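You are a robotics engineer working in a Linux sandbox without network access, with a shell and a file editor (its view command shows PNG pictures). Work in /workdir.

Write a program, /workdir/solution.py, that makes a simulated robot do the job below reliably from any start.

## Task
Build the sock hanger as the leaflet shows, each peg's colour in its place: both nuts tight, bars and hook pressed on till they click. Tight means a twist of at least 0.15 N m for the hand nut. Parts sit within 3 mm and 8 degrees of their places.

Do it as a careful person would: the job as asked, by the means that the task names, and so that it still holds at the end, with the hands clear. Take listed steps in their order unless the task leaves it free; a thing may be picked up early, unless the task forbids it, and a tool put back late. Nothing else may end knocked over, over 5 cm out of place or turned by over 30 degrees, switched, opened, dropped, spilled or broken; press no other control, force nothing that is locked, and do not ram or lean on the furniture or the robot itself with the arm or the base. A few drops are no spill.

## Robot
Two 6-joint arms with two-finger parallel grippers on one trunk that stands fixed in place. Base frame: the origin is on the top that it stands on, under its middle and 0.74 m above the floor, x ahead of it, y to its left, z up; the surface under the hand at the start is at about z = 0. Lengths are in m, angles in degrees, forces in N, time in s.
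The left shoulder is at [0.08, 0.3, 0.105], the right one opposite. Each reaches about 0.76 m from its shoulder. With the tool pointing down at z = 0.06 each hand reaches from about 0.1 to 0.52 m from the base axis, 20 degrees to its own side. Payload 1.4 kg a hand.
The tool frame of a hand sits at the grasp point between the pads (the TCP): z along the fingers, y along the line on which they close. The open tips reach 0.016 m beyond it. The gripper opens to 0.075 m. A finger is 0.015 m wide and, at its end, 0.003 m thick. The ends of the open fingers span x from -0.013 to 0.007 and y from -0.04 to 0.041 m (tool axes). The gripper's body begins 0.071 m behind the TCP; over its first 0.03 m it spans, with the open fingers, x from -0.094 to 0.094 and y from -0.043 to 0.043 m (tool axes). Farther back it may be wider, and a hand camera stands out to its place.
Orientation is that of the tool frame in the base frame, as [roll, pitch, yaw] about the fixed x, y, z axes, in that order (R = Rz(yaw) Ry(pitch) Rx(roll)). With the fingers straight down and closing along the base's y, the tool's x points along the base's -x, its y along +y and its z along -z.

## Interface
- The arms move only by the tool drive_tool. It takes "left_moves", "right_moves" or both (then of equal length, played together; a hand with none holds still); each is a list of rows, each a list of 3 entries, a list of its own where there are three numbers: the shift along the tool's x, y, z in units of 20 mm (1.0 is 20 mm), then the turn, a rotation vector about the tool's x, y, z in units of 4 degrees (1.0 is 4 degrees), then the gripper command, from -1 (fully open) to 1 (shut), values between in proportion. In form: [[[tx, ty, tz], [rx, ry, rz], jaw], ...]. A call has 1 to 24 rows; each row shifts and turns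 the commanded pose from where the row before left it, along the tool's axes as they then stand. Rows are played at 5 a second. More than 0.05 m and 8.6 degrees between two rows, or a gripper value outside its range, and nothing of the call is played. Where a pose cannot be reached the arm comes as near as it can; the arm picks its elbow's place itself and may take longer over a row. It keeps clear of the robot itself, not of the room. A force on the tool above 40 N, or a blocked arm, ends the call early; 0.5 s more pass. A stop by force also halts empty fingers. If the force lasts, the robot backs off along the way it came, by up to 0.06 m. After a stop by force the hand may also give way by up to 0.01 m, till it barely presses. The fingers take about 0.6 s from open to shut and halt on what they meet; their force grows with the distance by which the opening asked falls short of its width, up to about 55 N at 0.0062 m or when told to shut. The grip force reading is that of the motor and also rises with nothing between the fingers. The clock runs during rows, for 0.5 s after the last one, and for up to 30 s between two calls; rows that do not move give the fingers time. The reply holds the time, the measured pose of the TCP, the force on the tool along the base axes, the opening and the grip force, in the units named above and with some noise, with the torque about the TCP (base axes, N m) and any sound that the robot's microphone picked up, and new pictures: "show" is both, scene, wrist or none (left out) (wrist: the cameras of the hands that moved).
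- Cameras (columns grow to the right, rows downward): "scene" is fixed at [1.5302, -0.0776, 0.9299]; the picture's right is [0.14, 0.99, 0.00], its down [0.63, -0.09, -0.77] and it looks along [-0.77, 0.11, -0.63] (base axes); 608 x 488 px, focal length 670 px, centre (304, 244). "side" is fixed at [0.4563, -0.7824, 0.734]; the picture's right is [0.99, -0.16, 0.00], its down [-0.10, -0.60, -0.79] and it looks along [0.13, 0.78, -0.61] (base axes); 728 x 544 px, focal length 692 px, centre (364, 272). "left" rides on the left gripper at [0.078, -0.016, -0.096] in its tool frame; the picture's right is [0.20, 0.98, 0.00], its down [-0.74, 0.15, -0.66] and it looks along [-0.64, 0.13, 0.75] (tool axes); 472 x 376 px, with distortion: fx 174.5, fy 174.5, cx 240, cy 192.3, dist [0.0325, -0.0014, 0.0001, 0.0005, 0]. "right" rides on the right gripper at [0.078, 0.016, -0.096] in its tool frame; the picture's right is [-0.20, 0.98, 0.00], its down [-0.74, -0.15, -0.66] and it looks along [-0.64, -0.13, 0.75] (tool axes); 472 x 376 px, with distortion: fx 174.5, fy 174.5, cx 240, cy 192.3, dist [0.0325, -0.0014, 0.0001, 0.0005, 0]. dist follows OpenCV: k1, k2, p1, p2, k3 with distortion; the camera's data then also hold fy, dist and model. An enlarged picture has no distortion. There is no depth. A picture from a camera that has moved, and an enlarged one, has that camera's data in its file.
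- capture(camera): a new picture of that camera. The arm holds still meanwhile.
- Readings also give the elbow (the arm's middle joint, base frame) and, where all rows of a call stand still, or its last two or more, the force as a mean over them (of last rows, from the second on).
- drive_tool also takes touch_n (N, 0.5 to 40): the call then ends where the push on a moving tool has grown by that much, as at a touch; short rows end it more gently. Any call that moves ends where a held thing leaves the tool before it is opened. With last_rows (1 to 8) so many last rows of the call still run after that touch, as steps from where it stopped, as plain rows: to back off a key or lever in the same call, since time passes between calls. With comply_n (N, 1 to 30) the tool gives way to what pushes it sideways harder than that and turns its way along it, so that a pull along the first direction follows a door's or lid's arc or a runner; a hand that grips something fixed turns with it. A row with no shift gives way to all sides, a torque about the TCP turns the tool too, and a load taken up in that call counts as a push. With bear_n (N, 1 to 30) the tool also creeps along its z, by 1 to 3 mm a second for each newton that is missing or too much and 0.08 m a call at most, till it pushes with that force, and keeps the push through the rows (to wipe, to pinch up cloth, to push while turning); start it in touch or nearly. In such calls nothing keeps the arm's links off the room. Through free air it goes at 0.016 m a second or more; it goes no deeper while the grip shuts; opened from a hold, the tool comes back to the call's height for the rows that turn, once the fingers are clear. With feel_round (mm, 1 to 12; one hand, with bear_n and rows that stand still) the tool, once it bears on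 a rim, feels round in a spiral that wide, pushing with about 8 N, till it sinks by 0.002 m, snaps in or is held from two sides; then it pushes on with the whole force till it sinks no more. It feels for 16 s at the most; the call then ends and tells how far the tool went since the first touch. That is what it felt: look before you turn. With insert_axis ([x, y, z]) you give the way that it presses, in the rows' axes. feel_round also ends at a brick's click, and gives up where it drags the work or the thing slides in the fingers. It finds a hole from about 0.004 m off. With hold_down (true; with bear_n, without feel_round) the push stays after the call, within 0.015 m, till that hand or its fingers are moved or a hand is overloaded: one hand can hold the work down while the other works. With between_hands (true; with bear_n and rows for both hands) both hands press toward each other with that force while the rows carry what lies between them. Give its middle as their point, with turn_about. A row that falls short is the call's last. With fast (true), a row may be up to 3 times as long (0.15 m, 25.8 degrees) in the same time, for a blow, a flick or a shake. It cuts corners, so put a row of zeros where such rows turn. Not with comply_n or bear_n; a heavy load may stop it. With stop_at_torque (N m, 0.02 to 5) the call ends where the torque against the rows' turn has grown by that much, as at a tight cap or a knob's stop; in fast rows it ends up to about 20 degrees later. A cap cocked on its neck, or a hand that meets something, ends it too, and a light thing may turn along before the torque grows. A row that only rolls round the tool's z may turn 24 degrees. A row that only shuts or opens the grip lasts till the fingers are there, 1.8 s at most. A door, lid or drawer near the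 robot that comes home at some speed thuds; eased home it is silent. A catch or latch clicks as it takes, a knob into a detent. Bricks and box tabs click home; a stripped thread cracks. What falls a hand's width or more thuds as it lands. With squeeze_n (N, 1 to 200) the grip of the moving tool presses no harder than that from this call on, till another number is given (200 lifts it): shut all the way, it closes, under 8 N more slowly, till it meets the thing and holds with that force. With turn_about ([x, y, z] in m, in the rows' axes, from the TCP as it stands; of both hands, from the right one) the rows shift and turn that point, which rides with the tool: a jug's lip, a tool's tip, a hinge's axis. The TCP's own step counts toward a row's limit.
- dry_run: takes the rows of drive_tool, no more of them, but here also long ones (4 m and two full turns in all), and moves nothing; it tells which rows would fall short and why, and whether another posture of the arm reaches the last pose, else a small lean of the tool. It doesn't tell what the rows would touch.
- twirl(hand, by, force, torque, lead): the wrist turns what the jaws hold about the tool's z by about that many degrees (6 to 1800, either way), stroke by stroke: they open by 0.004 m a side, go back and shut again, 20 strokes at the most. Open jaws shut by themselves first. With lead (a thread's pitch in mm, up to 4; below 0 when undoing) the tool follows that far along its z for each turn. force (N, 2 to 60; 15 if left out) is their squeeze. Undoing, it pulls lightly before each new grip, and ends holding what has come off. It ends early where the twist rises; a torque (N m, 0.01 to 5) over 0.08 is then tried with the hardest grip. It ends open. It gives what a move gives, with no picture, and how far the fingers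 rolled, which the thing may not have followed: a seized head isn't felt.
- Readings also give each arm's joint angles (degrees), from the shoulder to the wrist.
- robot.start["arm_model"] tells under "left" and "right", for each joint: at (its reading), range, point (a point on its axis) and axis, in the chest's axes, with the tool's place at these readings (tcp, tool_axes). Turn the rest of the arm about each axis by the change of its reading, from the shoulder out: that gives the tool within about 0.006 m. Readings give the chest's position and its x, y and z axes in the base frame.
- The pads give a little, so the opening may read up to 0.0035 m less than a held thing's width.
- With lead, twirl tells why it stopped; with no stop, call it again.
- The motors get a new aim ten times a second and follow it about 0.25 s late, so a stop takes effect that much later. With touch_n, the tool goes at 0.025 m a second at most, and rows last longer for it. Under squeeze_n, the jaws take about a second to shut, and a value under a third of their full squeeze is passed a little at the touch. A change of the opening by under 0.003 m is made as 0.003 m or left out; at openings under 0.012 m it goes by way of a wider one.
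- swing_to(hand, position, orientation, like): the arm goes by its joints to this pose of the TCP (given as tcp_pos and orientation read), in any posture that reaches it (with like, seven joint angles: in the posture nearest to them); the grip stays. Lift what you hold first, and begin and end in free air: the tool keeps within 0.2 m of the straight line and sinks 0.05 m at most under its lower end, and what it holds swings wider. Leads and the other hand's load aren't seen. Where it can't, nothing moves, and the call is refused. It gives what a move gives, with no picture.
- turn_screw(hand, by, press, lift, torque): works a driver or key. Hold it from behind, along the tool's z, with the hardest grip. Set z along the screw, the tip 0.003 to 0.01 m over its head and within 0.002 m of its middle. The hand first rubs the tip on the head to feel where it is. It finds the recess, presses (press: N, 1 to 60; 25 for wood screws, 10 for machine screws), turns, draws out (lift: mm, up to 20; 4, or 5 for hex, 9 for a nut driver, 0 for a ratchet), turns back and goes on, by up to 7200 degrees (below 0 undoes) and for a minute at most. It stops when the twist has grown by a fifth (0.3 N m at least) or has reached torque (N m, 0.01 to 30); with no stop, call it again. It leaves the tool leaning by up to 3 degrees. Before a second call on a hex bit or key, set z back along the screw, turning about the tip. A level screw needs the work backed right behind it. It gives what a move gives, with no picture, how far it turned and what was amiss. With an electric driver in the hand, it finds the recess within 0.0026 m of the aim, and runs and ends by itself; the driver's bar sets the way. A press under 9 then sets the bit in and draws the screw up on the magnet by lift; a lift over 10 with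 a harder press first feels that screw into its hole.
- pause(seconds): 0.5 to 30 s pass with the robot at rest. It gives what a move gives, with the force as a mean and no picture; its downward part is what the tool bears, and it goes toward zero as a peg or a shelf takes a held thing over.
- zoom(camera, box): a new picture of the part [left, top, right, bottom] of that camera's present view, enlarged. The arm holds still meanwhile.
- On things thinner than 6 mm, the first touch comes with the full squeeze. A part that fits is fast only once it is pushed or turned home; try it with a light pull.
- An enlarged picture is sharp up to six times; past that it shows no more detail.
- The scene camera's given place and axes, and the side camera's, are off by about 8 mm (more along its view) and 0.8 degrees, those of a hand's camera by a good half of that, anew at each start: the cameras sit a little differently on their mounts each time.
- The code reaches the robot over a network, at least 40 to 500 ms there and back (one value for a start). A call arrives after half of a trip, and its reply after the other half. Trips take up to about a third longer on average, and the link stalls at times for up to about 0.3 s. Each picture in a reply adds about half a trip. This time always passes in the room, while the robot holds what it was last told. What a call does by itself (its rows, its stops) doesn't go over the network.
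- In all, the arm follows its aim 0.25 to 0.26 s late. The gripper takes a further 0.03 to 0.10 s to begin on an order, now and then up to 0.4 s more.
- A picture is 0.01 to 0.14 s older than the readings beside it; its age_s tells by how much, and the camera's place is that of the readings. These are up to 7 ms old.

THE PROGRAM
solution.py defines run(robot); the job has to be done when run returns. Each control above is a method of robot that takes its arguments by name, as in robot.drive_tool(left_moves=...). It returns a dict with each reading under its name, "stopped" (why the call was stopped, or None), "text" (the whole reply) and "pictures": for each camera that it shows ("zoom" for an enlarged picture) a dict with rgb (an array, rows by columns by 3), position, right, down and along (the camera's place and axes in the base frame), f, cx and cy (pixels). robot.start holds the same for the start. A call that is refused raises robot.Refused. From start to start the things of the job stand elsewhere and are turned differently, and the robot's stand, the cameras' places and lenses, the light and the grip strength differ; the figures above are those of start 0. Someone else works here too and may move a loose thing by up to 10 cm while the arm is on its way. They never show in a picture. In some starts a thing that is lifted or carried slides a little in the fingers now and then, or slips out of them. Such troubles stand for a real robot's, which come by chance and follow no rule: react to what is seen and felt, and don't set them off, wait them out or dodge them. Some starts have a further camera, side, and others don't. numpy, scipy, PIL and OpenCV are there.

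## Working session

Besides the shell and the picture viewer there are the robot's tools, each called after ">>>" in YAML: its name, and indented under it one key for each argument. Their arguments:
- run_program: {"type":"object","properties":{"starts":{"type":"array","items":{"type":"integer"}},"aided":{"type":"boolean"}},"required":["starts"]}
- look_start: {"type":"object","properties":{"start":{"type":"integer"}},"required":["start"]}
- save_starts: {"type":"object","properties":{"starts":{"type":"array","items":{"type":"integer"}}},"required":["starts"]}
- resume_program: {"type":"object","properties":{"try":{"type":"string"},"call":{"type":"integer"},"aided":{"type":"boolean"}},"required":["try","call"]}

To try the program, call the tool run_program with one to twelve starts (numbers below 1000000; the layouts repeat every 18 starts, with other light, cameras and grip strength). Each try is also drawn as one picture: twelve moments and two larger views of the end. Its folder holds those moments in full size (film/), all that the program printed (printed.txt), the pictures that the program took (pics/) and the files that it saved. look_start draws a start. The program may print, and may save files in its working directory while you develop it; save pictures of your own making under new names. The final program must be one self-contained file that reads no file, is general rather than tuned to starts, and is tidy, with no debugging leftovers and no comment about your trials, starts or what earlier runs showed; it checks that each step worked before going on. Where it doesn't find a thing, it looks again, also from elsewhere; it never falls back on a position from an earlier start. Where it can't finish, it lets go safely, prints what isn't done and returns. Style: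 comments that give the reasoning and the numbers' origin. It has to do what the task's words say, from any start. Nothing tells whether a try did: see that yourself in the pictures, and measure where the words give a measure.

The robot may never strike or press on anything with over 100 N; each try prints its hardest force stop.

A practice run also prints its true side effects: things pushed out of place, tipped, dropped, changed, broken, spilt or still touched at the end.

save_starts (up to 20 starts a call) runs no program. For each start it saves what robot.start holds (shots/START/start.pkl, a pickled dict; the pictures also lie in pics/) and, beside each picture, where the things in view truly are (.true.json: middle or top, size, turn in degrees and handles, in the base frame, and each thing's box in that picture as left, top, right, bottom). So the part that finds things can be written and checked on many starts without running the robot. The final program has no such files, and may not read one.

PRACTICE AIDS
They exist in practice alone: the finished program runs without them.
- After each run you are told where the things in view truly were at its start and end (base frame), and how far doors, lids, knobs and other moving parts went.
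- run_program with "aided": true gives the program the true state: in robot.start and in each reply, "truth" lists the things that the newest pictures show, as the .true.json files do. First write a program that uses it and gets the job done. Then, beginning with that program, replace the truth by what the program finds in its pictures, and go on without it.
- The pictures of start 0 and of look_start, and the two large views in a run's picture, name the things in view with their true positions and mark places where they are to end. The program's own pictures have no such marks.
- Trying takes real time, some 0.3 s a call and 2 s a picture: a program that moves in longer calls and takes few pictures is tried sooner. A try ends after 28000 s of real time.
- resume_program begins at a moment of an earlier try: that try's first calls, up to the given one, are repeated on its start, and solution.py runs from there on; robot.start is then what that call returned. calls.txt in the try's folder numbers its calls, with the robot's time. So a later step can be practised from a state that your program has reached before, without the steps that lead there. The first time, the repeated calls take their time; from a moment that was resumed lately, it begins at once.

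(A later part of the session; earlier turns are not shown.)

```bash
cd /workdir; cat src/75_finding.py
```

```text
# ---------------------------------------------------------------- finding things

def paint_distance(features, paint):
    """How unlike a paint each colour is, in standard deviations. Shade and sheen change the
    brightness and the saturation much, but the hue hardly at all."""
    nominal = PAINT_FEATURES[paint]
    vivid = np.linalg.norm(nominal[..., 1:], axis=-1)
    hue, off = unit(nominal[..., 1:]), features - nominal * (1, 0.8, 0.8)
    along = np.sum(off[..., 1:] * hue, -1)
    across = np.linalg.norm(off[..., 1:] - along[..., None] * hue, axis=-1)
    return np.sqrt((off[..., 0] / (0.11 + 0.28 * vivid)) ** 2 + (along / (0.05 + 0.18 * vivid)) ** 2 + (across / 0.05) ** 2)


class Clues:
    """A view at a third of its size, beside what the known things would look like in it."""

    def __init__(self, view, known=()):
        self.view, self.features = view, view.features(1.0)[1::3, 1::3]
        grid = np.stack(np.meshgrid(*(np.arange(1, size, 3) for size in view.size)), -1)
        self.rays = view.rays(grid.reshape(-1, 2))
        self.depth, self.paint = np.full(grid.shape[:2], np.inf), np.full(grid.shape[:2], -1)
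        self.explain(list(known) + view.shades)
        mat = self.paint == PAINTS.index('mat')
        if mat.mean() > 0.02:  # the mat is a neutral grey, so it shows the camera's colour cast
            self.features = self.features - np.median(self.features[mat] - PAINT_FEATURES[self.paint[mat]], 0) * np.float32([0, 1, 1])

    def explain(self, bodies):
        depth, paint = (hit.reshape(self.depth.shape) for hit in first_hits(bodies, self.view.eye.world()[:3, 3], self.rays))
        self.paint, self.depth = np.where(depth < self.depth, paint, self.paint), np.minimum(depth, self.depth)

    def seek(self, paint):
        """Rates each pixel, from -1 to 1, for showing this paint rather than what is known to be there."""
        paint = PAINTS.index(paint)
        known = np.where(self.paint < 0, 2.5, np.minimum(paint_distance(self.features, self.paint), 3))
        for ground in ('mat', 'table'):  # these shine, so they are compared with themselves, as a whole and nearby
            mask = self.paint == PAINTS.index(ground)
            if mask.any():
                blur = self.view.f / 3 * 0.02 / np.median(self.depth[mask])
                near = cv2.GaussianBlur(np.dstack([self.features, mask]) * mask[..., None], (0, 0), blur)[mask]
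                usual = np.array(np.broadcast_arrays(np.median(self.features[mask], 0), near[:, :3] / near[:, 3:]))
                known[mask] = np.minimum(np.linalg.norm(self.features[mask] - usual, axis=2).min(0) / 0.07, 3)
        self.rating = np.clip(np.maximum(known, 1.2) - np.maximum(paint_distance(self.features, paint), 1.2), -0.4, 1)
        alike = cv2.dilate((self.paint == paint).astype(np.uint8), np.ones((3, 3))) > 0
        self.rating[alike] = np.minimum(self.rating[alike], 0)
        wide = cv2.GaussianBlur(self.rating, (0, 0), self.view.f / 3 * 0.025 / np.median(self.depth[self.paint >= 0]))
        self.rating -= np.clip(2 * wide - 0.3, 0, np.maximum(self.rating, 0))  # no part is as big as a table or an arm
        # Seen at a glance of under 20 degrees, the mat glares and things show only their shaded sides.
        self.rating *= np.clip(-5 * self.rays[:, 2] - 1.3, 0.1, 1).reshape(self.rating.shape).astype(np.float32)

    def rate(self, points):
        """The rating at each point, or 0 where it can't be seen."""
        local = apply(inv(self.view.eye.world()), points).astype(np.float32)
        at = np.floor((self.view.centre + 0.5 + self.view.f * local[..., :2] / np.maximum(local[..., 2:], 0.01)) / 3).astype(int)
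        inside = np.all((at >= 0) & (at < self.rating.shape[::-1]), -1)
        column, row = np.moveaxis(at * inside[..., None], -1, 0)
        return self.rating[row, column] * (inside & (np.linalg.norm(local, axis=-1) < self.depth[row, column] + 4 * MM))


def merits(clues, Ts, points, weights=1.0):
    """How well the views agree with a thing's points, for each of a batch of its poses."""
    out = []
    for batch in np.array_split(Ts, len(Ts) // 4000 + 1):
        placed = points @ batch[:, :3, :3].transpose(0, 2, 1) + batch[:, None, :3, 3]
        out.append(sum(clue.rate(placed) for clue in clues))
    return np.mean(np.concatenate(out) * weights, 1)


def likeness(clues, Ts, name):
    """The merits of poses of a part. Its lit side tells most: in the shade, grey is as dark as the mat."""
    points, normals = CORES[name]
    lit = np.clip(Ts[:, 2, :3] @ normals.T + 0.25, 0, 1)
    return merits(clues, Ts, points, lit / lit.mean(1, keepdims=True))


def apart(places, merit, distance, most):
    """Indices of the best places, no two of them close together."""
    picks, left = [], np.argsort(-merit)
    while len(left) and len(picks) < most:
        picks.append(left[0])
        left = left[np.linalg.norm(places[left] - places[left[0]], axis=1) > distance]
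    return picks


def core_points(shape, count=120):
    """Points just under the surface of a shape, and the way out from each."""
    points = np.random.default_rng(0).uniform(shape.low, shape.high, (40000, 3))
    points = points[np.abs(shape.gap(points) + 1.2 * MM) < 0.7 * MM][:count]
    return points, unit(shape.gap(points[:, None] + 2.5 * MM * np.eye(3)) - shape.gap(points[:, None] - 2.5 * MM * np.eye(3)))


def patch(x, y, counts):
    """Points (m) of a grid over a level oblong (mm), and points 15 mm outside its rim."""
    xs, ys = (np.linspace(low + 15, high - 15, count) for (low, high), count in zip((x, y), counts))
    inside = [(a, b, 0) for a in xs for b in ys]
    outside = [(a, b, 0) for a in xs for b in (y[0] - 15, y[1] + 15)] + [(a, b, 0) for a in (x[0] - 15, x[1] + 15) for b in ys]
    return np.array(inside + outside) * MM, np.r_[np.ones(len(inside)), -np.ones(len(outside))]


def bar_marks():
    """Patches on each long face of a bar, at the hub and at the eyes: the face's normal, nine points of the
    patch and then six on the shank beside it, and whether the patch is a hole."""
    for normal, y in itertools.product(turns(1, np.arange(4) * 90 * DEG)[:, :, 2], (-BAR_EYE, 0, BAR_EYE)):
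        flank, across = abs(normal[0]) > 0.5, np.cross(normal, (0, 1, 0))
        depth, shank = ((9.85 if y else 8.5), 6.45) if flank else (BEAM / 2, BEAM / 2)
        rows = [(depth, y + k * (4 if y else 2)) for k in (-1, 0, 1)] + [(shank, 0.72 * y + k * (3 if y else 16)) for k in (-1, 1)]
        points = [out * normal + (0, along, BEAM / 2) + k * across for out, along in rows for k in (-2, 0, 2)]
        yield normal, np.array(points) * MM, not flank and (y != 0 or normal[2] < 0)


BAR_MARKS = list(bar_marks())
PAGE = LEAFLET_BOARD @ pose(rot_z(math.pi) @ rot_x(90 * DEG))  # x to the reader's right, y up the page
SEATS = {'spine': [shift(z=SPINE_TOP * MM)],
         **dict.fromkeys(COLOURS, [shift(x * MM, k * RACK_PITCH * MM, RACK_TOP * MM) for x in RACK_ROWS for k in range(-2, 3)])}
KIT_LIST = ['spine'] + 4 * ['blue'] + 4 * ['yellow'] + 2 * ['red'] + 4 * ['bar'] + 2 * ['nut'] + ['hook', 'post']
RESTS = np.array([np.eye(3), rot_x(math.pi), rot_x(90 * DEG), rot_x(-90 * DEG), rot_y(90 * DEG), rot_y(-90 * DEG)])
CELL = 3 * MM
CELLS = np.stack(np.meshgrid(np.arange(-0.5, 0.47, CELL), np.arange(-0.36, 0.19, CELL), [0.0], indexing='ij'), -1)[:, :, 0]
ON_MAT = np.all(np.abs(CELLS[..., :2]) < (0.37, 0.128), -1)
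UNKNOWN_SHAPE = Shape([box(about(0, 740), about(0, 255), (0, SPINE_TOP + STUD_HEIGHT), 'clear', lines='none')])
# Postures with the hand off the tray and over the bare table, against which the black fingers show well.
ASIDE = {'left': [np.array([swing, -20, 95, 72, 0, 0]) * DEG for swing in (60, 40)],
         'right': [np.array([-40, -25, 75, pitch, yaw, 0]) * DEG for pitch, yaw in ((76, 0), (60, -15), (60, 15))]}
ACROSS = np.array([-8, -25, 70, 76, 32, 100]) * DEG  # the left hand then overlooks the space between the arms, from 0.4 m up
CORES = {name: core_points(SHAPES[name]) for name in KIT_LIST}
EYES = [[(x, BAR_EYE), (x, -BAR_EYE), (-x, BAR_EYE), (-x, -BAR_EYE)] for x in TENONS[::-1]] + [[(SPINE_EYE, 0), (-SPINE_EYE, 0)]]
PLAN_MIDDLE, PLAN_SCALE = np.array([100.8, 44.6]), 0.364
PART_PAINTS = {'spine': 'white', 'bar': 'teal', 'nut': 'orange', 'post': 'grey', 'hook': 'white', **{c: c for c in COLOURS}}


def spine_doubt(part=None):
    """The spine has little play in its cradle, but the weight of one peg rolls it by up to 6 degrees."""
    if part is not None and part.name in COLOURS:
        return spread((0.5, 0.7, 0.7), (2.5, 0.15, 0.1))
    return spread((0.5, 0.3, 0.4), (0.4, 0.15, 0.1))


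class Finder(Cell):
    def named(self, name, parent):
        return [thing for thing in self.things if thing.name == name and thing.parent is parent]

    # --- looking

    def sight(self, camera, part):
        """How many points of a part's outline a fixed camera would show, enlarged."""
        width, height = 6 * camera.size
        picture = {'rgb': np.broadcast_to(0, (height, width, 3)), 'f': 6 * camera.f, 'cx': width / 2, 'cy': height / 2}
        return Outline(View(picture, camera.frame), part, self.scene(), 6).plain.sum()

    def look(self, arm, region, free=(), witness=None, cameras=1, pressed=False, attempts=4):
        """Fits the hand and the free things to its camera's view of a region, and to the views of
        the fixed cameras that show most of the `witness`: the one lacks depth, the others detail."""
        fixed = [] if witness is None else sorted(self.fixed, key=lambda camera: -self.sight(camera, witness))[:cameras]
        steady = [] if pressed else self.kit()
        bodies = [thing for thing in self.things if thing in steady or set(thing.chain()) & set(free)]
        shots = [(camera, np.r_[region, apply(witness.world(), witness.shape.corners)]) for camera in fixed]
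        return self.fit([(arm.camera, region)] + shots, list(free), bodies, attempts)

    def lookout(self, arm, point, earlier=()):
        """A pose of the hand, well clear of things, from which its camera sees a point past the
        fingers; if it can be, from another side than from the `earlier` places."""
        outward = math.atan2(*(point - arm.kin.base)[1::-1])
        best, others = (-math.inf, None), [body for body in self.scene() if body not in arm.bodies()]
        for turn, tilt, distance in itertools.product((0, -30, 30, -60, 60), (0, 15, 30, 45, 60), (0.25, 0.33, 0.42, 0.55)):
            rot = pointing(outward + turn * DEG, tilt * DEG)
            sight = rot @ rot_y(-17 * DEG)[:, 2]  # the middle of what the hand leaves free of the picture
            place = point - distance * sight
            T = pose(rot, place - rot @ arm.camera.frame.T[:3, 3])
            joints = arm.joints(T)[None]
            if arm.kin.margin(joints) < 8 * DEG:
                continue
            hidden = first_hits(others, place, unit(cube(point, 0.015) - place))[0] < distance - 0.04
            again = sum(max(0, sight @ unit(point - other)) ** 12 for other in earlier)
            merit = -8 * distance - abs(turn) / 100 - 4 * hidden.mean() - 4 * again
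            if merit > best[0] and self.gaps(arm, joints, 0.03, self.other(arm).bodies(), reach=0.04).min() > 0.035:
                best = (merit, T)
        return best

    # --- the tray and the leaflet

    def standing_places(self, clues, face, size, counts, most):
        """The likeliest poses of a big thing that stands on the table within the arms' reach and
        turns an oblong face to the camera."""
        points, weights = patch(*size, counts)
        points, clues = apply(face, points), [clues]
        x, y, yaw = np.reshape(np.meshgrid(np.arange(0.1, 0.8, 0.03), np.arange(-0.6, 0.7, 0.03), np.arange(0, 360, 8) * DEG), (3, -1))
        Ts = poses(turns(2, yaw), np.c_[x, y, 0 * x])
        Ts = Ts[np.sum((Ts @ face)[:, :3, 2] * unit(clues[0].view.eye.world()[:3, 3] - Ts[:, :3, 3]), 1) > 0.15]
        for size in (1, 0.6, 0.3):
            best = Ts[np.argsort(-merits(clues, Ts, points, weights))[:300]]
            jitter = self.random.standard_normal((15, 300, 3)) * size
            Ts = (best @ poses(turns(2, jitter[..., 2] * 3 * DEG), jitter * (0.012, 0.012, 0))).reshape(-1, 4, 4)
        ends = np.c_[Ts[:, :2, 3], 0.2 * Ts[:, :2, 0]]
        return Ts[apart(ends, merits(clues, Ts, points, weights), 0.02, most)]

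    def find_tray(self, camera):
        """The mat is a dark oblong on the light table; the holders on it tell its ends apart."""
        clues = Clues(self.snap(camera))
        clues.rating = np.clip((np.percentile(clues.features[..., 0], 85) - 0.22 - clues.features[..., 0]) / 0.1, -1, 1)
        tray, told, best = Frame(np.eye(4), standing(10, 1.5), None, SHAPES['tray'], 'tray'), camera.frame.T, (0.45, None)
        for T in self.standing_places(clues, np.eye(4), (about(0, 740), about(0, 255)), (10, 4), 2):
            for turn in (0, math.pi):
                tray.T = T @ pose(rot_z(turn))
                support = Fit([clues.view], [tray], self.scene() + [tray], [camera.frame, tray]).solve().support()[0]
                best = best_of([best, (support, tray.T, camera.frame.T)])
                camera.frame.T = told
        say('tray', camera.name, best[0])
        return None if best[1] is None else best[1:]

    def find_leaflet(self, cameras, least, guesses=()):
        """The page is light and has print all over it. From behind, it is found only near one of the guesses."""
        clues = [Clues(self.snap(camera), self.stand) for camera in cameras]
        for clue in clues:
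            light = clue.view.features(0.6)[..., 0]
            paper = cv2.morphologyEx(light, cv2.MORPH_CLOSE, np.ones((7, 7)))
            near = clue.view.f * 0.02 / np.linalg.norm(clue.view.eye.world()[:3, 3] - self.tray.T[:3, 3])
            ink = cv2.GaussianBlur(((paper - light > 0.06) & (paper > np.percentile(light, 85) - 0.15)).astype(np.float32), (0, 0), near)
            clue.rating = np.clip(np.minimum((paper - np.percentile(light, 85) + 0.2) / 0.08, ink / 0.04 - 1), -1, 1)[1::3, 1::3]
        leaflet, best = Frame(np.eye(4), standing(15, 4), None, SHAPES['leaflet'], 'leaflet'), (least, None)
        pages = [self.standing_places(clue, PAGE, (about(0, LEAFLET_WIDTH), (0, LEAFLET_SLOPE)), (7, 5), 10) for clue in clues]
        for leaflet.T in itertools.chain(guesses, *pages):
            support, count = Fit([clue.view for clue in clues], [leaflet], self.scene() + [leaflet], [leaflet]).solve().support()
            best = best_of([best, (support * min(1, count / 100), leaflet.T)])
        say('leaflet', best[0])
        if best[1] is not None:
            self.leaflet = self.add('leaflet', best[1])
        return best[1] is not None

    def look_across(self):
        """Takes the left hand to a place from where it sees the leaflet's page; the tray calibrates it there."""
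        left = self.arms[0]
        self.travel(left, ACROSS, 0.02)
        self.keep(self.fit([(left.camera, None)], [], self.kit()))
< truncated lines 235-256 >
...eye in eyes for dx in (-1, 1) for dy in (-2, 2)] * np.full(3, MM))
                 for eyes in EYES]
        view = self.snap(camera, np.concatenate([cube(spot, 0.02) for spot in np.concatenate(spots)]))
        seen = [cv2.remap(view.features(0.8), view.pixels(points)[None].astype(np.float32), None, cv2.INTER_LINEAR) for points in spots]
        unlike = {order: [np.median(paint_distance(features, PAINTS.index(paint))) for features, paint in zip(seen, order)]
                  for order in itertools.permutations(COLOURS)}
        best, second = sorted(unlike, key=lambda order: sum(unlike[order]))[:2]
        say('colours', best, np.array(unlike[best]), np.array(unlike[second]))
        return best if max(unlike[best]) < 3.5 and sum(unlike[second]) > sum(unlike[best]) + 3 else None

    # --- the parts

    def relief(self):
        """The height of what a part could lie on, over the cells of the tray's surroundings:
        once for all known things, and once without the high ones, under which a part can roll."""
        above = apply(self.tray.T, 100 * UP)
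        rays = unit(apply(self.tray.T, CELLS.reshape(-1, 3)) - above)
        top = np.maximum(above[2] + rays[:, 2] * first_hits(self.things, above, rays)[0], 0).reshape(CELLS.shape[:2])
        return np.array([top, np.where(top > 0.04, MAT_TOP * MM, top)])

    def guesses(self, name, clues, area, rests):
        """Likely poses of a loose part in an area of the cells. Poses are drawn at random round the
        spots where the views agree on its colour, let down on what lies there, and the fittest breed."""
        shape, relief, to_tray, out = SHAPES[name], self.relief(), inv(self.tray.T), []

        def dropped(Ts, layer):
            skin = apply(to_tray, SKINS[name] @ Ts[:, :3, :3].transpose(0, 2, 1) + Ts[:, None, :3, 3])
            cell = np.clip(np.rint((skin - CELLS[0, 0])[..., :2] / CELL).astype(int), 0, np.array(CELLS.shape[:2]) - 1)
            Ts[:, 2, 3] += np.max(relief[layer, cell[..., 0], cell[..., 1]] - skin[..., 2], 1) + shape.r.max()
            return Ts

        def drawn(seed, count):
            rot = turns(2, self.random.uniform(0, 2 * math.pi, count)) @ self.random.choice(rests, count)
            at_seed = np.einsum('nij,nj->ni', rot, self.random.choice(CORES[name][0], count))
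            return dropped(poses(rot, spots[seed] - at_seed + self.random.normal(0, 3 * MM, (count, 3))), layers[seed])

        heights = np.arange(6 * MM, max(shape.high[2] - shape.low[2], 0.02), 0.01)
        some = area & np.all(np.indices(area.shape) % 2, 0)
        spots = CELLS[some] + UP * (relief[:, None, some, None] + heights[:, None, None])
        layers, spots = np.repeat((0, 1), spots[0].size // 3), apply(self.tray.T, spots.reshape(-1, 3))
        merit = merits(clues, poses(np.eye(3), spots), cube(np.zeros(3), 3 * MM)[[0, 3, 5, 6]]) + 0.01 * layers
        seeds = apart(spots, merit, 0.02, 30)
        promise = np.array([likeness(clues, drawn(seed, 250), name).max() for seed in seeds])
        for seed in np.array(seeds)[apart(spots[seeds], promise, max(0.025, 0.5 * shape.radius), 5)]:
            Ts = drawn(seed, 1500)
            for size in 0.7 ** np.arange(6):
                best = Ts[np.argsort(-likeness(clues, Ts, name))[:40]]
                steps = self.random.normal(0, size * 4 * MM, (8, 40, 3))
                rot = turns(2, 2 * steps[..., 2] / shape.radius) @ best[:, :3, :3]
                young = poses(rot, best[:, :3, 3] + (best[:, :3, :3] - rot) @ shape.middle + steps)
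                Ts = np.r_[best, dropped(young.reshape(-1, 4, 4), layers[seed])]
                if size > 0.6:
                    out += list(Ts[apart(Ts[:, :3, :3].reshape(-1, 9), likeness(clues, Ts, name), 1.5, 3)[1:]])
            out.append(Ts[np.argmax(likeness(clues, Ts, name))])
        return np.reshape(out, (-1, 4, 4))

    def proof(self, part, clues):
        """Fits a part to the views' edges, and rates it by these and by its colour."""
        fit = Fit([clue.view for clue in clues], [part], self.things + self.stand + [part], [part]).solve()
        return fit.rating() + 0.3 * min(1.0, likeness(clues, part.T[None], part.name)[0])

    def likeliest(self, name, clues, near=np.zeros(3), reach=math.inf, enough=0.85, seats=()):
        """The rating and pose of the part of this kind that the views show best among what is not yet known.
        A true pose rates about 1 and a false one about 0.5. Of poses that fit about as well, the plainest
        wins: in a seat, upright, level, askew."""
        for clue in clues:
            clue.seek(PART_PAINTS[name])
        part, found = Frame(np.eye(4), spread(0.4, 0.5), None, SHAPES[name], name), [(0.0, None)]
        seats = np.array(list(seats) + [self.tray.T @ seat for seat in SEATS.get(name, ())])
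        if len(seats):
            part.T = seat = seats[np.argmax(likeness(clues, seats, name))]
            rating = self.proof(part, clues)
            found.append((rating + 0.15 * (rating > 0.65), seat))
        around = np.linalg.norm(apply(self.tray.T, CELLS)[..., :2] - near[:2], axis=2) < reach
        turn = 3 * MM / part.shape.radius / DEG
        for area, upright in itertools.product((around & ON_MAT, around & ~ON_MAT), (True, False)):
            if area.sum() < 20 or best_of(found)[0] > enough:
                continue
            Ts, level = self.guesses(name, clues, area, RESTS[:1] if upright else RESTS[1:]), []
            for part.T in Ts[np.argsort(-likeness(clues, Ts, name))[:10]]:
                axes = block_diag(part.T[:3, :3], part.T[:3, :3])
                part.cov = axes.T @ standing(2.5, turn) @ axes
                level.append((self.proof(part, clues) + 0.06 + 0.06 * upright, part.T))
            found += level
            part.cov = spread(2.5, 1.5 * turn)
            for _, part.T in sorted(level, key=lambda entry: -entry[0])[:4 * (best_of(found)[0] < enough)]:
                found.append((self.proof(part, clues), part.T))
        say('locate', name, round(best_of(found)[0], 2), None if len(found) == 1 else pose_step(self.tray.world(), best_of(found)[1]) * MMD)
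        return best_of(found)

    def hole_merit(self, bar, view):
        """How well a view bears out a bar's holes, which differ from the faces round them by 0.2 or more."""
        merit, T, eye = 0.0, bar.world(), view.eye.world()[:3, 3]
        others = [body for body in self.scene() + view.shades if body is not bar]
        for normal, points, holed in BAR_MARKS:
            sight, pixels = apply(T, points) - eye, view.pixels(apply(T, points))
            facing = -unit(sight[4]) @ T[:3, :3] @ normal
            if facing > 0.3 and np.all((pixels > 0) & (pixels < view.size)) and np.all(first_hits(others, eye, unit(sight))[0] > np.linalg.norm(sight, axis=1)):
                seen = cv2.remap(view.features(0.9), pixels[None].astype(np.float32), None, cv2.INTER_LINEAR)[0]
                contrast = np.median(np.linalg.norm(seen[:9] - np.median(seen[9:], 0), axis=1))
                HM.append((holed, round(facing, 2), round(float(contrast), 2)))
                merit += facing * min(contrast / 0.11 - 1, 1) * (1 if holed else -1)
        return merit

    def tell_roll(self, bar, views):
        """A bar's outline is much the same on whichever face it lies; its eyes and its socket tell which is up."""
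        first, middle, found = bar.T, shift(z=BEAM / 2 * MM), []
        views = views + [self.snap(camera, apply(bar.world(), bar.shape.corners)) for camera in self.fixed]
        for quarter in range(4):
            bar.T, bar.cov = first @ middle @ pose(rot_y(quarter * 90 * DEG)) @ inv(middle), spread(1.5, (0.7, 3, 0.7))
            edges = Fit(views, [bar], self.scene() + [bar], [bar]).solve().rating()
            merit = sum(self.hole_merit(bar, view) for view in views) + 6 * edges
            found.append((merit, bar.T) if quarter else (merit + 0.5 * (lean_of(first) < DEG), first))
        say('roll', np.array([merit for merit, _ in found]))
        bar.T = best_of(found)[1]

    def locate(self, name, clues, least, **limits):
        rating, T = self.likeliest(name, clues, **limits)
        if rating < least:
            return None
        part = self.add(name, inv(self.tray.T) @ T, self.tray)
        for clue in clues:
            clue.explain([part])
        return part

    def keepsake(self, view):
        """Clues from a view, which stay true when the arms move on."""
        view.eye = Frame(view.eye.world())
        view.shades = [Frame(body.world(), shape=body.shape) for arm in self.arms for body in arm.bodies()]
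        return Clues(view, self.things + self.stand)

    def fixed_clues(self, regions, free=()):
        clues = []
        for camera in self.fixed:
            fit = self.fit([(camera, region) for region in regions], list(free), self.kit())
            self.keep(fit)
            clues += [self.keepsake(view) for view in fit.views]
        return clues

    def hand_clues(self, arms, point, size, earlier=()):
        """Takes a hand to where it overlooks a point; what it sees of known things also calibrates it."""
        places = [clue.view.eye.T[:3, 3] for clue in earlier]
        _, T, arm = best_of([(*self.lookout(arm, point, places), arm) for arm in arms])
        if T is None:
            return []
        try:
            self.rest(self.other(arm))
            self.travel(arm, T, 0.03)
        except Trouble as trouble:
            print(trouble)
            return []
        fit = self.fit([(arm.camera, None), (arm.camera, cube(point, (size, size, 0.04)))], [], self.kit())
        self.keep(fit)
        return [self.keepsake(fit.views[1])]

    def place_cameras(self):
        """Finds the tray, and brings the fixed cameras into one frame with it."""
        seen = {camera: self.find_tray(camera) for camera in self.fixed}
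        seen = {camera: result for camera, result in seen.items() if result}
        if seen:
            self.fixed = list(seen)
            self.tray = self.add('tray', seen[self.fixed[0]][0])
        for camera, (tray, eye) in seen.items():
            camera.frame.T, camera.frame.cov = self.tray.T @ inv(tray) @ eye, spread((3, 3, 8), 0.3)
        return bool(seen)

    def stand_aside(self, arm):
        arm.slide(shift(0, -0.01 * (arm.side == 'right'), 0.035) @ arm.hand.T)
        for posture in ASIDE[arm.side]:
            self.travel(arm, posture)
            if self.find_mount(arm):
                return
        raise Trouble(f'the {arm.side} camera does not show its fingers')

    def survey(self):
        """Finds everything, and calibrates the hand cameras and the left arm on the way."""
        left, right = self.arms
        for posture in (left.joints(shift(z=0.04) @ left.hand.T), self.HOME['left'], None):
            if self.place_cameras():
                break
            if posture is None:
                raise Trouble('the tray is not to be seen')
            self.travel(left, posture)
        seen = self.find_leaflet(self.fixed, 0.75)
        self.pin_to_robot()

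        # Till the parts are found, the arms keep out of the whole space that they could fill.
        self.stand.append(Frame(np.eye(4), None, self.tray, UNKNOWN_SHAPE))
        self.stand_aside(left)
        if not seen and not self.find_leaflet(self.fixed, 0.75):
            if not self.find_leaflet(self.look_across(), 0.55):
                raise Trouble('the leaflet is not to be seen')
            self.travel(left, ASIDE['left'][0])
        self.stand_aside(right)

        on_tray = lambda x: apply(self.tray.T, (x, 0, 0.04))
        clues = self.fixed_clues([apply(self.tray.T, cube((x, 0, 0.05), (0.2, 0.14, 0.05))) for x in (-0.2, 0.2)])
        missing = [name for name in KIT_LIST if name not in SEATS or not self.locate(name, clues, 0.85, reach=0)]
        for least, spots in ((0.85, (-0.3, 0.05)), (0.85, (-0.33,)), (0.82, (-0.1, -0.3)), (0.78, (0.2, -0.33))):
            for x in spots if missing else ():
                clues += self.hand_clues([left], on_tray(x), 0.13, clues)
            missing = [name for name in missing if not self.locate(name, clues, least)]
        self.stand.pop()
        if missing:
            raise Trouble('not found: ' + ', '.join(missing))
        self.spine = self.named('spine', self.tray)[0]

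    def seek(self, part, seats):
        """Looks for a lost part in ever wider circles round where it last was."""
        clues, last = [], part.world()[:3, 3] * (1, 1, 0) + 0.05 * UP
        for least, size in ((0.85, 0.14), (0.75, 0.14), (0.7, 0.25), (0.62, 0.45)):
            limits = dict(near=last, reach=1.4 * size, enough=1.1)
            self.spine.cov = spine_doubt(part)
            clues += self.fixed_clues([cube(last, (size, size, 0.05))], [self.spine])
            rating, T = self.likeliest(part.name, clues, seats=[base.world() @ T for base, T in seats], **limits)
            spot = (apply(T, part.shape.middle), part.shape.radius + 0.04) if rating > 0.65 else (last, size)
            clues += self.hand_clues(self.arms, *spot, clues)
            rating, T = self.likeliest(part.name, clues, seats=[base.world() @ T for base, T in seats], **limits)
            if rating > least:
                part.T, part.parent = inv(self.tray.T) @ T, self.tray
                if part.name == 'bar' and not any(np.allclose(T, base.world() @ seat) for base, seat in seats if base is self.spine):
                    self.tell_roll(part, [clue.view for clue in clues])
                return True
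        return False

    def strays(self, things, region):
        """Those of the things that the fixed cameras don't show where they are thought to be."""
        views, out = [self.snap(camera, region) for camera in self.fixed], []
        for thing in things:
            thing.cov = spread(1.5, 1.5)
            fit = Fit(views, [thing], self.scene(), [thing]).solve()
            fit.undo()
            out += [] if fit.shows(thing, 0.45) else [thing]
        say('strays', [thing.name for thing in out])
        return out

    def refind(self, part, seats):
        """Finds a part that has slipped or been moved, which may be in one of the seats (a base and a pose
        on it each), and then any loose neighbour that is no longer where it was."""
        self.things.remove(part)
        self.refit_tray()
        loose = [thing for thing in self.things if thing.parent is self.tray and thing is not self.spine]
        strays = self.strays(loose, cube(part.world()[:3, 3] * (1, 1, 0.4), (0.16, 0.16, 0.05)))
        self.things = [thing for thing in self.things if thing not in strays]
        self.missed = [thing for thing in [part] + strays if thing.parent is not ROOM]
        found = self.seek(part, seats)
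        self.things.append(part)
        for thing in strays:
            self.seek(thing, [(thing.parent, thing.T)])
            self.things.append(thing)
        self.missed = []
        if not found:
            raise Trouble(f'the {part.name} is not to be found')
```

```bash
cd /workdir; cat dev/tv.sh; head -c 7000 runs/049_start593456/trace.txt | cut -c1-200; ls runs/049_start593456 runs/049_start593456/pics | head -80
```

```text
tv () 
{ 
    awk -v a="$2" -v b="$3" '{n=substr($1,2)+0} n>=a&&n<=b' runs/$1/trace.txt | grep -v "  read\|  push\|\] cpu\| locate \|  turn" | awk '{k=$1; if($3=="fit"){if($0~/BAD/&&n[k]++<1)print} else print}' | cut -c1-${4:-190}
}
[1 0s] fit 0 0.59/398 cam:10.1,1.1 tray:7.0,0.3(0.59/398) cpu0.1
[1 0s] fit 1 0.79/402 cam:7.9,0.3 tray:3.6,0.4(0.79/402) cpu0.1
[1 0s] fit 2 0.79/403 cam:8.0,0.3 tray:3.5,0.0(0.79/403) cpu0.1
[1 0s] fit 3 0.58/398 cam:10.4,1.1 tray:8.1,0.7(0.58/398) cpu0.1
[1 0s] tray scene 0.7915632754342432
[2 0s] fit 4 0.55/285 cam:14.0,0.4 tray:4.6,1.2(0.55/285) cpu0.1
[2 0s] fit 5 0.76/206 cam:3.6,0.3 tray:3.0,1.2(0.76/206) cpu0.0
[2 0s] fit 6 0.77/207 cam:4.4,0.4 tray:2.7,1.1(0.77/207) cpu0.0
[2 0s] fit 7 0.56/284 cam:14.6,0.5 tray:4.2,1.2(0.56/284) cpu0.0
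[2 0s] tray side 0.7681159420289855
[4 0s] fit 8 0.77/186 leaflet:5.2,0.2(0.77/186) cpu0.1
[4 0s] fit 9 0.78/186 leaflet:17.6,4.3(0.78/186) cpu0.1
[4 0s] fit 10 0.78/186 leaflet:24.0,0.8(0.78/186) cpu0.0
[4 0s] fit 11 0.80/186 leaflet:33.7,7.7(0.80/186) cpu0.0
[4 0s] fit 12 0.76/185 leaflet:14.5,2.7(0.76/185) cpu0.0
[4 0s] fit 13 0.77/186 leaflet:36.5,0.7(0.77/186) cpu0.0
[4 0s] fit 14 0.76/186 leaflet:31.5,6.5(0.76/186) cpu0.0
[4 0s] fit 15 0.77/186 leaflet:57.9,9.7(0.77/186) cpu0.0
[4 0s] fit 16 0.78/186 leaflet:24.5,8.4(0.78/186) cpu0.0
[4 0s] fit 17 0.77/185 leaflet:47.4,0.5(0.77/185) cpu0.0
[4 0s] fit 18 0.57/154 leaflet:41.4,17.4(0.57/154) cpu0.0
[4 0s] fit 19 0.21/138 BAD[0.15, 0.26] leaflet:48.4,2.5(0.21/138) cpu0.0
[4 0s] fit 20 0.76/186 leaflet:26.1,12.6(0.76/186) cpu0.1
[4 0s] fit 21 0.35/164 BAD[0.38, 0.33] leaflet:40.0,5.2(0.35/164) cpu0.0
[4 0s] fit 22 0.76/185 leaflet:15.9,7.6(0.76/185) cpu0.0
[4 0s] fit 23 0.27/167 BAD[0.14, 0.32] leaflet:57.9,2.9(0.27/167) cpu0.0
[4 0s] fit 24 0.79/186 leaflet:6.5,5.8(0.79/186) cpu0.0
[4 0s] fit 25 0.25/146 BAD[0.19, 0.29] leaflet:41.6,3.6(0.25/146) cpu0.0
[4 0s] fit 26 0.31/144 BAD[0.28, 0.33] leaflet:40.7,8.8(0.31/144) cpu0.0
[4 0s] fit 27 0.21/150 BAD[0.15, 0.24] leaflet:32.5,13.3(0.21/150) cpu0.0
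[4 0s] leaflet 0.7956989247311828
[5 0s] fit 28 1.00/4 x24 cam:10.6,0.1 cpu0.2
[5 0s] pin 1.0 4 [-9.86 -3.98 -0.   -0.   -0.    0.08]
[10 9s] fit 29 0.99/138 cam:3.5,0.7 cpu0.1
[12 10s] fit 30 0.94/186 cam:0.6,0.2 cpu0.0
[17 17s] fit 31 0.94/142 cam:8.7,0.2 cpu0.0
[19 18s] fit 32 0.93/175 cam:0.9,0.5 cpu0.0
[21 18s] fit 33 0.83/838 cam:3.4,0.1 cpu0.1
[23 18s] fit 34 0.78/860 cam:4.4,0.2 cpu0.1
[23 18s] fit 35 0.97/420 spine:0.5,0.2(0.97/420) cpu0.0
[23 18s] locate spine 1.38 [ 0.  0. 88.  0.  0.  0.]
[23 18s] fit 36 0.96/51 blue:0.3,0.2(0.96/51) cpu0.0
[23 18s] locate blue 1.19 [-272.   -0.   76.    0.    0.    0.]
[23 18s] fit 37 0.96/48 blue:0.4,0.5(0.96/48) cpu0.0
[23 18s] locate blue 1.18 [-228.   46.   76.    0.    0.    0.]
[23 18s] fit 38 1.00/48 blue:0.6,0.5(1.00/48) cpu0.0
[23 18s] locate blue 1.21 [-228.   92.   76.    0.    0.    0.]
[23 18s] fit 39 0.92/48 blue:0.3,0.5(0.92/48) cpu0.0
[23 18s] locate blue 1.15 [-228.  -92.   76.    0.    0.    0.]
[23 18s] fit 40 0.98/50 yellow:0.4,0.3(0.98/50) cpu0.0
[23 18s] locate yellow 1.2 [-272.   46.   76.    0.    0.    0.]
[23 18s] fit 41 0.89/47 yellow:0.3,0.1(0.89/47) cpu0.0
[23 18s] locate yellow 1.13 [-272.  -92.   76.    0.    0.    0.]
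[23 18s] fit 42 1.00/48 yellow:0.3,0.3(1.00/48) cpu0.0
[23 18s] locate yellow 1.21 [-228.    0.   76.    0.    0.    0.]
[23 18s] fit 43 0.94/47 yellow:0.4,0.6(0.94/47) cpu0.0
[23 18s] locate yellow 1.16 [-228.  -46.   76.    0.    0.    0.]
[23 18s] fit 44 0.98/51 red:0.4,0.2(0.98/51) cpu0.0
[23 18s] locate red 1.21 [-272.  -46.   76.    0.    0.    0.]
[23 18s] fit 45 1.00/49 red:0.5,0.2(1.00/49) cpu0.0
[23 18s] locate red 1.22 [-272.   92.   76.    0.    0.    0.]
[27 25s] fit 46 0.95/920 x5 left:6.9,5.4 cpu1.7
[30 30s] fit 47 0.77/502 left:7.0,0.8 cpu0.1
[30 30s] fit 48 0.79/184 bar:2.1,0.1(0.79/184) cpu0.1
[30 30s] fit 49 0.79/184 bar:2.0,0.0(0.79/184) cpu0.1
[30 30s] fit 50 0.80/181 bar:1.2,0.6(0.80/181) cpu0.1
[30 30s] fit 51 0.80/181 bar:1.7,0.2(0.80/181) cpu0.1
[30 30s] fit 52 0.74/192 BAD[0.0, 0.93, 0.0, 0.92, 0.14, 0.16] bar:2.2,0.3(0.74/192) cpu0.1
[30 30s] fit 53 0.74/192 BAD[0.0, 0.93, 0.0, 0.92, 0.14, 0.16] bar:2.7,0.1(0.74/192) cpu0.1
[30 30s] fit 54 0.74/192 BAD[0.0, 0.93, 0.0, 0.92, 0.14, 0.16] bar:3.5,1.3(0.74/192) cpu0.0
[30 30s] fit 55 0.73/191 BAD[0.0, 0.9, 0.0, 0.93, 0.12, 0.14] bar:2.4,1.4(0.73/191) cpu0.0
[30 30s] fit 56 0.80/181 bar:3.1,2.7(0.80/181) cpu0.1
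[30 30s] fit 57 0.79/181 bar:1.8,1.2(0.79/181) cpu0.1
[30 30s] locate bar 1.15 [ 223.43   -0.04   20.      0.      0.   -180.  ]
[30 30s] fit 58 0.75/192 BAD[0.0, 0.93, 0.0, 0.94, 0.14, 0.16] bar:1.8,0.0(0.75/192) cpu0.1
[30 30s] fit 59 0.74/192 BAD[0.0, 0.93, 0.0, 0.92, 0.14, 0.16] bar:1.9,0.1(0.74/192) cpu0.0
[30 30s] fit 60 0.74/192 BAD[0.0, 0.93, 0.0, 0.92, 0.14, 0.16] bar:2.4,0.0(0.74/192) cpu0.1
[30 30s] fit 61 0.72/191 BAD[0.0, 0.9, 0.0, 0.91, 0.12, 0.14] bar:4.6,0.5(0.72/191) cpu0.1
[30 30s] fit 62 0.78/173 BAD[0.0, 0.95, 0.0, 0.78, 0.2, 0.12] bar:0.9,0.1(0.78/173) cpu0.1
[30 30s] fit 63 0.78/173 BAD[0.0, 0.95, 0.0, 0.78, 0.2, 0.12] bar:0.6,0.2(0.78/173) cpu0.1
[30 30s] fit 64 0.74/192 BAD[0.0, 0.93, 0.0, 0.92, 0.14, 0.16] bar:0.2,1.3(0.74/192) cpu0.1
[30 30s] fit 65 0.77/172 BAD[0.0, 0.96, 0.0, 0.77, 0.17, 0.06] bar:1.5,1.0(0.77/172) cpu0.1
[30 30s] fit 66 0.72/191 BAD[0.0, 0.9, 0.0, 0.91, 0.12, 0.14] bar:4.4,0.7(0.72/191) cpu0.0
[30 30s] fit 67 0.78/173 BAD[0.0, 0.95, 0.0, 0.78, 0.2, 0.12] bar:1.3,0.6(0.78/173) cpu0.1
[30 30s] locate bar 1.14 [264.55  -0.08  20.     0.    -0.     0.01]
[30 30s] fit 68 0.74/192 BAD[0.0, 0.93, 0.0, 0.92, 0.14, 0.16] bar:2.2,0.3(0.74/192) cpu0.1
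[30 30s] fit 69 0.74/192 BAD[0.0, 0.93, 0.0, 0.92, 0.14, 0.16] bar:1.9,0.2(0.74/192) cpu0.1
[30 30s] fit 70 0.73/191 BAD[0.0, 0.91, 0.0, 0.91, 0.12, 0.14] bar:1.9,0.2(0.73/191) cpu0.1
[30 30s] fit 71 0.74/192 BAD[0.0, 0.93, 0.0, 0.92, 0.14, 0.16] bar:3.0,0.9(0.74/192) cpu0.1
[30 30s] fit 72 0.74/192 BAD[0.0, 0.93, 0.0, 0.92, 0.14, 0.16] bar:3.3,0.5(0.74/192) cpu0.1
[30 30s] fit 73 0.85/169 BAD[0.0, 0.91, 0.0, 1.0, 0.17, 0.18] bar:1.7,0.2(0.85/169) cpu0.1
[30 30s] fit 74 0.85/169 BAD[0.0, 0.91, 0.0, 1.0, 0.17, 0.18] bar:2.2,0.1(0.85/169) cpu0.1
[30 30s] fit 75 0.85/169 BAD[0.0, 0.91, 0.0, 1.0, 0.17, 0.18] bar:1.4,0.4(0.85/169) cpu0.1
[30 30s] fit 76 0.72/191 BAD[0.0, 0.9, 0.0, 0.91, 0.12, 0.14] bar:2.4,1.7(0.72/191) cpu0.1
[30 30s] fit 77 0.85/171 BAD[0.0, 0.91, 0.0, 1.0, 0.2, 0.18] bar:1.6,1.0(0.85/171) cpu0.1
[30 30s] locate bar 1.2 [305.61  -0.11  20.     0.    -0.    -0.02]
[30 30s] fit 78 0.83/172 BAD[0.0, 0.93, 0.0, 0.92, 0.25, 0.29] bar:2.3,0.1(0.83/172) cpu0.1
[30 30s] fit 79 0.83/172 BAD[0.0, 0.93, 0.0, 0.92, 0.25, 0.29] bar:2.0,0.4(0.83/172) cpu0.1
[30 30s] fit 80 0.83/172 BAD[0.0, 0.93, 0.0, 0.92, 0.25, 0.29] bar:1.9,0.1(0.83/172) cpu0.1
[30 30s] fit 81 0.83/172 BAD[0.0, 0.93, 0.0, 0.92, 0.25, 0.29] bar:3.0,0.4(0.83/172) cpu0.1
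[30 30s] fit 82 0.83/172 BAD[0.0, 0.93, 0.0, 0.92, 0.25, 0.29] bar:0.6,0.3(0.83/172) cpu0.1
[30 30s] fit 83 0.83/172 BAD[0.0, 0.93, 0.0, 0.92, 0.25, 0.29] bar:2.0,1.0(0.83/172) cpu0.1
[30 30s] fit 84 0.81/171 BAD[0.0, 0.91, 0.0, 0.9, 0.2, 0.25] bar:4.9,0.3(0.81/171) cpu0.1
[30 30s] fit 85 0.83/1
runs/049_start593456:
calls.txt
cp_fail.pkl
cp_read.pkl
cp_ready.pkl
film
film.png
log.pkl
pics
printed.txt
solution.py
trace.txt

runs/049_start593456/pics:
000_left.json
000_left.png
000_right.json
000_right.png
000_scene.json
000_scene.png
000_side.json
000_side.png
001_zoom.json
001_zoom.png
002_zoom.json
002_zoom.png
003_zoom.json
003_zoom.png
004_zoom.json
004_zoom.png
005_zoom.json
005_zoom.png
011_zoom.json
011_zoom.png
014_zoom.json
014_zoom.png
020_zoom.json
020_zoom.png
022_zoom.json
022_zoom.png
023_zoom.json
023_zoom.png
024_zoom.json
024_zoom.png
025_zoom.json
025_zoom.png
026_zoom.json
026_zoom.png
030_zoom.json
030_zoom.png
031_zoom.json
031_zoom.png
034_zoom.json
034_zoom.png
035_zoom.json
035_zoom.png
036_zoom.json
036_zoom.png
038_zoom.json
038_zoom.png
040_zoom.json
040_zoom.png
041_zoom.json
041_zoom.png
042_zoom.json
042_zoom.png
048_zoom.json
048_zoom.png
049_zoom.json
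049_zoom.png
058_zoom.json
058_zoom.png
059_zoom.json
059_zoom.png
062_zoom.json
062_zoom.png
063_zoom.json
063_zoom.png
064_zoom.json
064_zoom.png
```

```bash
cd /workdir; sed -n 232,260p src/75_finding.py; . dev/tv.sh; tv 049_start593456 31 75 | head -70; grep -n "" runs/049_start593456/printed.txt | head -30 | cut -c1-250
```

```text
        left = self.arms[0]
        self.travel(left, ACROSS, 0.02)
        self.keep(self.fit([(left.camera, None)], [], self.kit()))
        return [left.camera] + self.fixed

    def pin_to_robot(self):
        """The fixed cameras' places are told to some 2 cm. The arms' feet, whose places are
        exact, show by how much they, and with them the tray, have to be shifted."""
        robot = Frame(shift(*self.tray.T[:2, 3]), standing(20, 0.8))
        feet = [Frame(inv(robot.T) @ arm.foot.T, None, robot, FOOT_SHAPE) for arm in self.arms]
        scene = self.things + feet + [body for arm in self.arms for body in arm.bodies()]
        for camera in self.fixed:
            view = self.snap(camera, cube(self.arms[0].foot.T[:3, 3] * (1, 1, 0), (0.09, 0.15, 0.02)))
            fit = Fit([view], feet, scene, [robot]).solve(24)
            say('pin', *fit.support(), fit.strayed() * MMD)
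            if fit.support()[0] > 0.68:  # a foot shows some 0.9 of its outline; slid along itself, it still finds 0.6
                break
            fit.undo()
        for frame in self.things + [camera.frame for camera in self.fixed]:
            frame.T = fit.priors[0] @ inv(robot.T) @ frame.T

    def read_colours(self, camera):
        """The pegs' colours for each group of eyes, from the leaflet's view from above."""
        spots = [apply(self.leaflet.T @ PAGE, [(np.array(eye) * PLAN_SCALE + PLAN_MIDDLE + (dx, dy)).tolist() + [0]
                                               for eye in eyes for dx in (-1, 1) for dy in (-2, 2)] * np.full(3, MM))
                 for eyes in EYES]
        view = self.snap(camera, np.concatenate([cube(spot, 0.02) for spot in np.concatenate(spots)]))
        seen = [cv2.remap(view.features(0.8), view.pixels(points)[None].astype(np.float32), None, cv2.INTER_LINEAR) for points in spots]
        unlike = {order: [np.median(paint_distance(features, PAINTS.index(paint))) for features, paint in zip(seen, order)]
[31 30s] colours ('yellow', 'blue', 'red') [3.27 3.55 3.58] [3.54 3.28 3.58]
[32 30s] colours ('blue', 'yellow', 'red') [3.21 2.6  2.94] [5.24 4.65 2.94]
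[32 30s] checkpoint read
[32 30s] plan leaflet 2.3 36 [('left', [-84.0, -178.0, 0.0], (74, 17), 44), ('left', [-721.0, 208.0, 0.0], (74, 66), 97)]
[36 56s] leaflet [ -83.23 -173.74    0.     -0.      0.      7.64]
[42 63s] leaflet [ -82.4  -177.07   32.81    0.08   -0.6     7.78]
[42 63s] route cpu 4.3
[43 74s] STOPPED drive_tool stopped in row 24 (left hand): the arm was blocked; the commanded pose is now the measured one
[45 76s] STOPPED drive_tool stopped in row 2 (left hand): the force on the tool changed by as much as was asked; the commanded pose now lies on the row's line, as far along as the tool got
[47 78s] EXTRA {'heard': 'thud'}
[48 80s] EXTRA {'heard': 'thud'}
[48 80s] TROUBLE the left arm was stopped: stopped in row 24 (left hand): the arm was blocked; the commanded pose is now the measured one
[50 80s] fit 130 0.17/155 BAD[0.15, 0.19] leaflet:68.1,9.2(0.17/155) cpu0.1
[50 80s] leaflet 0.55
[50 80s] plan leaflet 2.1 72 [('left', [-129.0, 130.0, 167.0], (80, 21), 47), ('left', [-721.0, 208.0, 0.0], (71, 67), 93)]
[54 85s] fit 210 0.70/1376 BAD[0.8, 0.65, 0.11] left:1.9,0.4 cam:0.3,0.0 cam:0.2,0.0 leaflet:12.2,0.1(0.13/431) cpu0.3
[58 88s] leaflet [-128.81  123.43  168.14   -3.62  -10.18   12.57]
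[60 88s] leaflet [-123.13  126.76  169.04   -3.59  -10.19   12.23]
[60 88s] TROUBLE the leaflet is not where it was
[62 88s] fit 213 0.17/155 BAD[0.16, 0.18] leaflet:67.4,9.1(0.17/155) cpu0.1
[62 88s] leaflet 0.55
[62 88s] plan leaflet 2.2 72 [('left', [-129.0, 130.0, 167.0], (80, 21), 44), ('left', [-721.0, 208.0, 0.0], (71, 67), 94)]
[66 94s] leaflet [-124.01  125.02  168.95   -3.57  -10.2    12.  ]
[68 94s] leaflet [-123.27  127.06  169.     -3.6   -10.19   12.44]
[68 94s] TROUBLE the leaflet is not where it was
[70 94s] fit 295 0.16/155 BAD[0.15, 0.17] leaflet:66.3,9.0(0.16/155) cpu0.1
[70 94s] leaflet 0.55
[70 94s] plan leaflet 2.3 70 [('left', [-129.0, 130.0, 167.0], (77, 23), 39), ('left', [-721.0, 208.0, 0.0], (69, 69), 91)]
[74 100s] fit 375 0.70/1363 BAD[0.79, 0.63, 0.2] left:8.1,1.2 cam:0.3,0.0 cam:0.2,0.0 leaflet:7.4,0.3(0.12/420) cpu0.3
1:the left arm was stopped: stopped in row 24 (left hand): the arm was blocked; the commanded pose is now the measured one
2:the leaflet is not where it was
3:the leaflet is not where it was
4:the leaflet is not where it was
5:the leaflet is not where it was
6:the leaflet is not where it was
7:the leaflet is not where it was
8:the leaflet is not where it was
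9:the leaflet is not where it was
10:the leaflet is not where it was
11:the leaflet is not where it was
12:the leaflet is not where it was
13:[162 164s] leaflet 0.55
```

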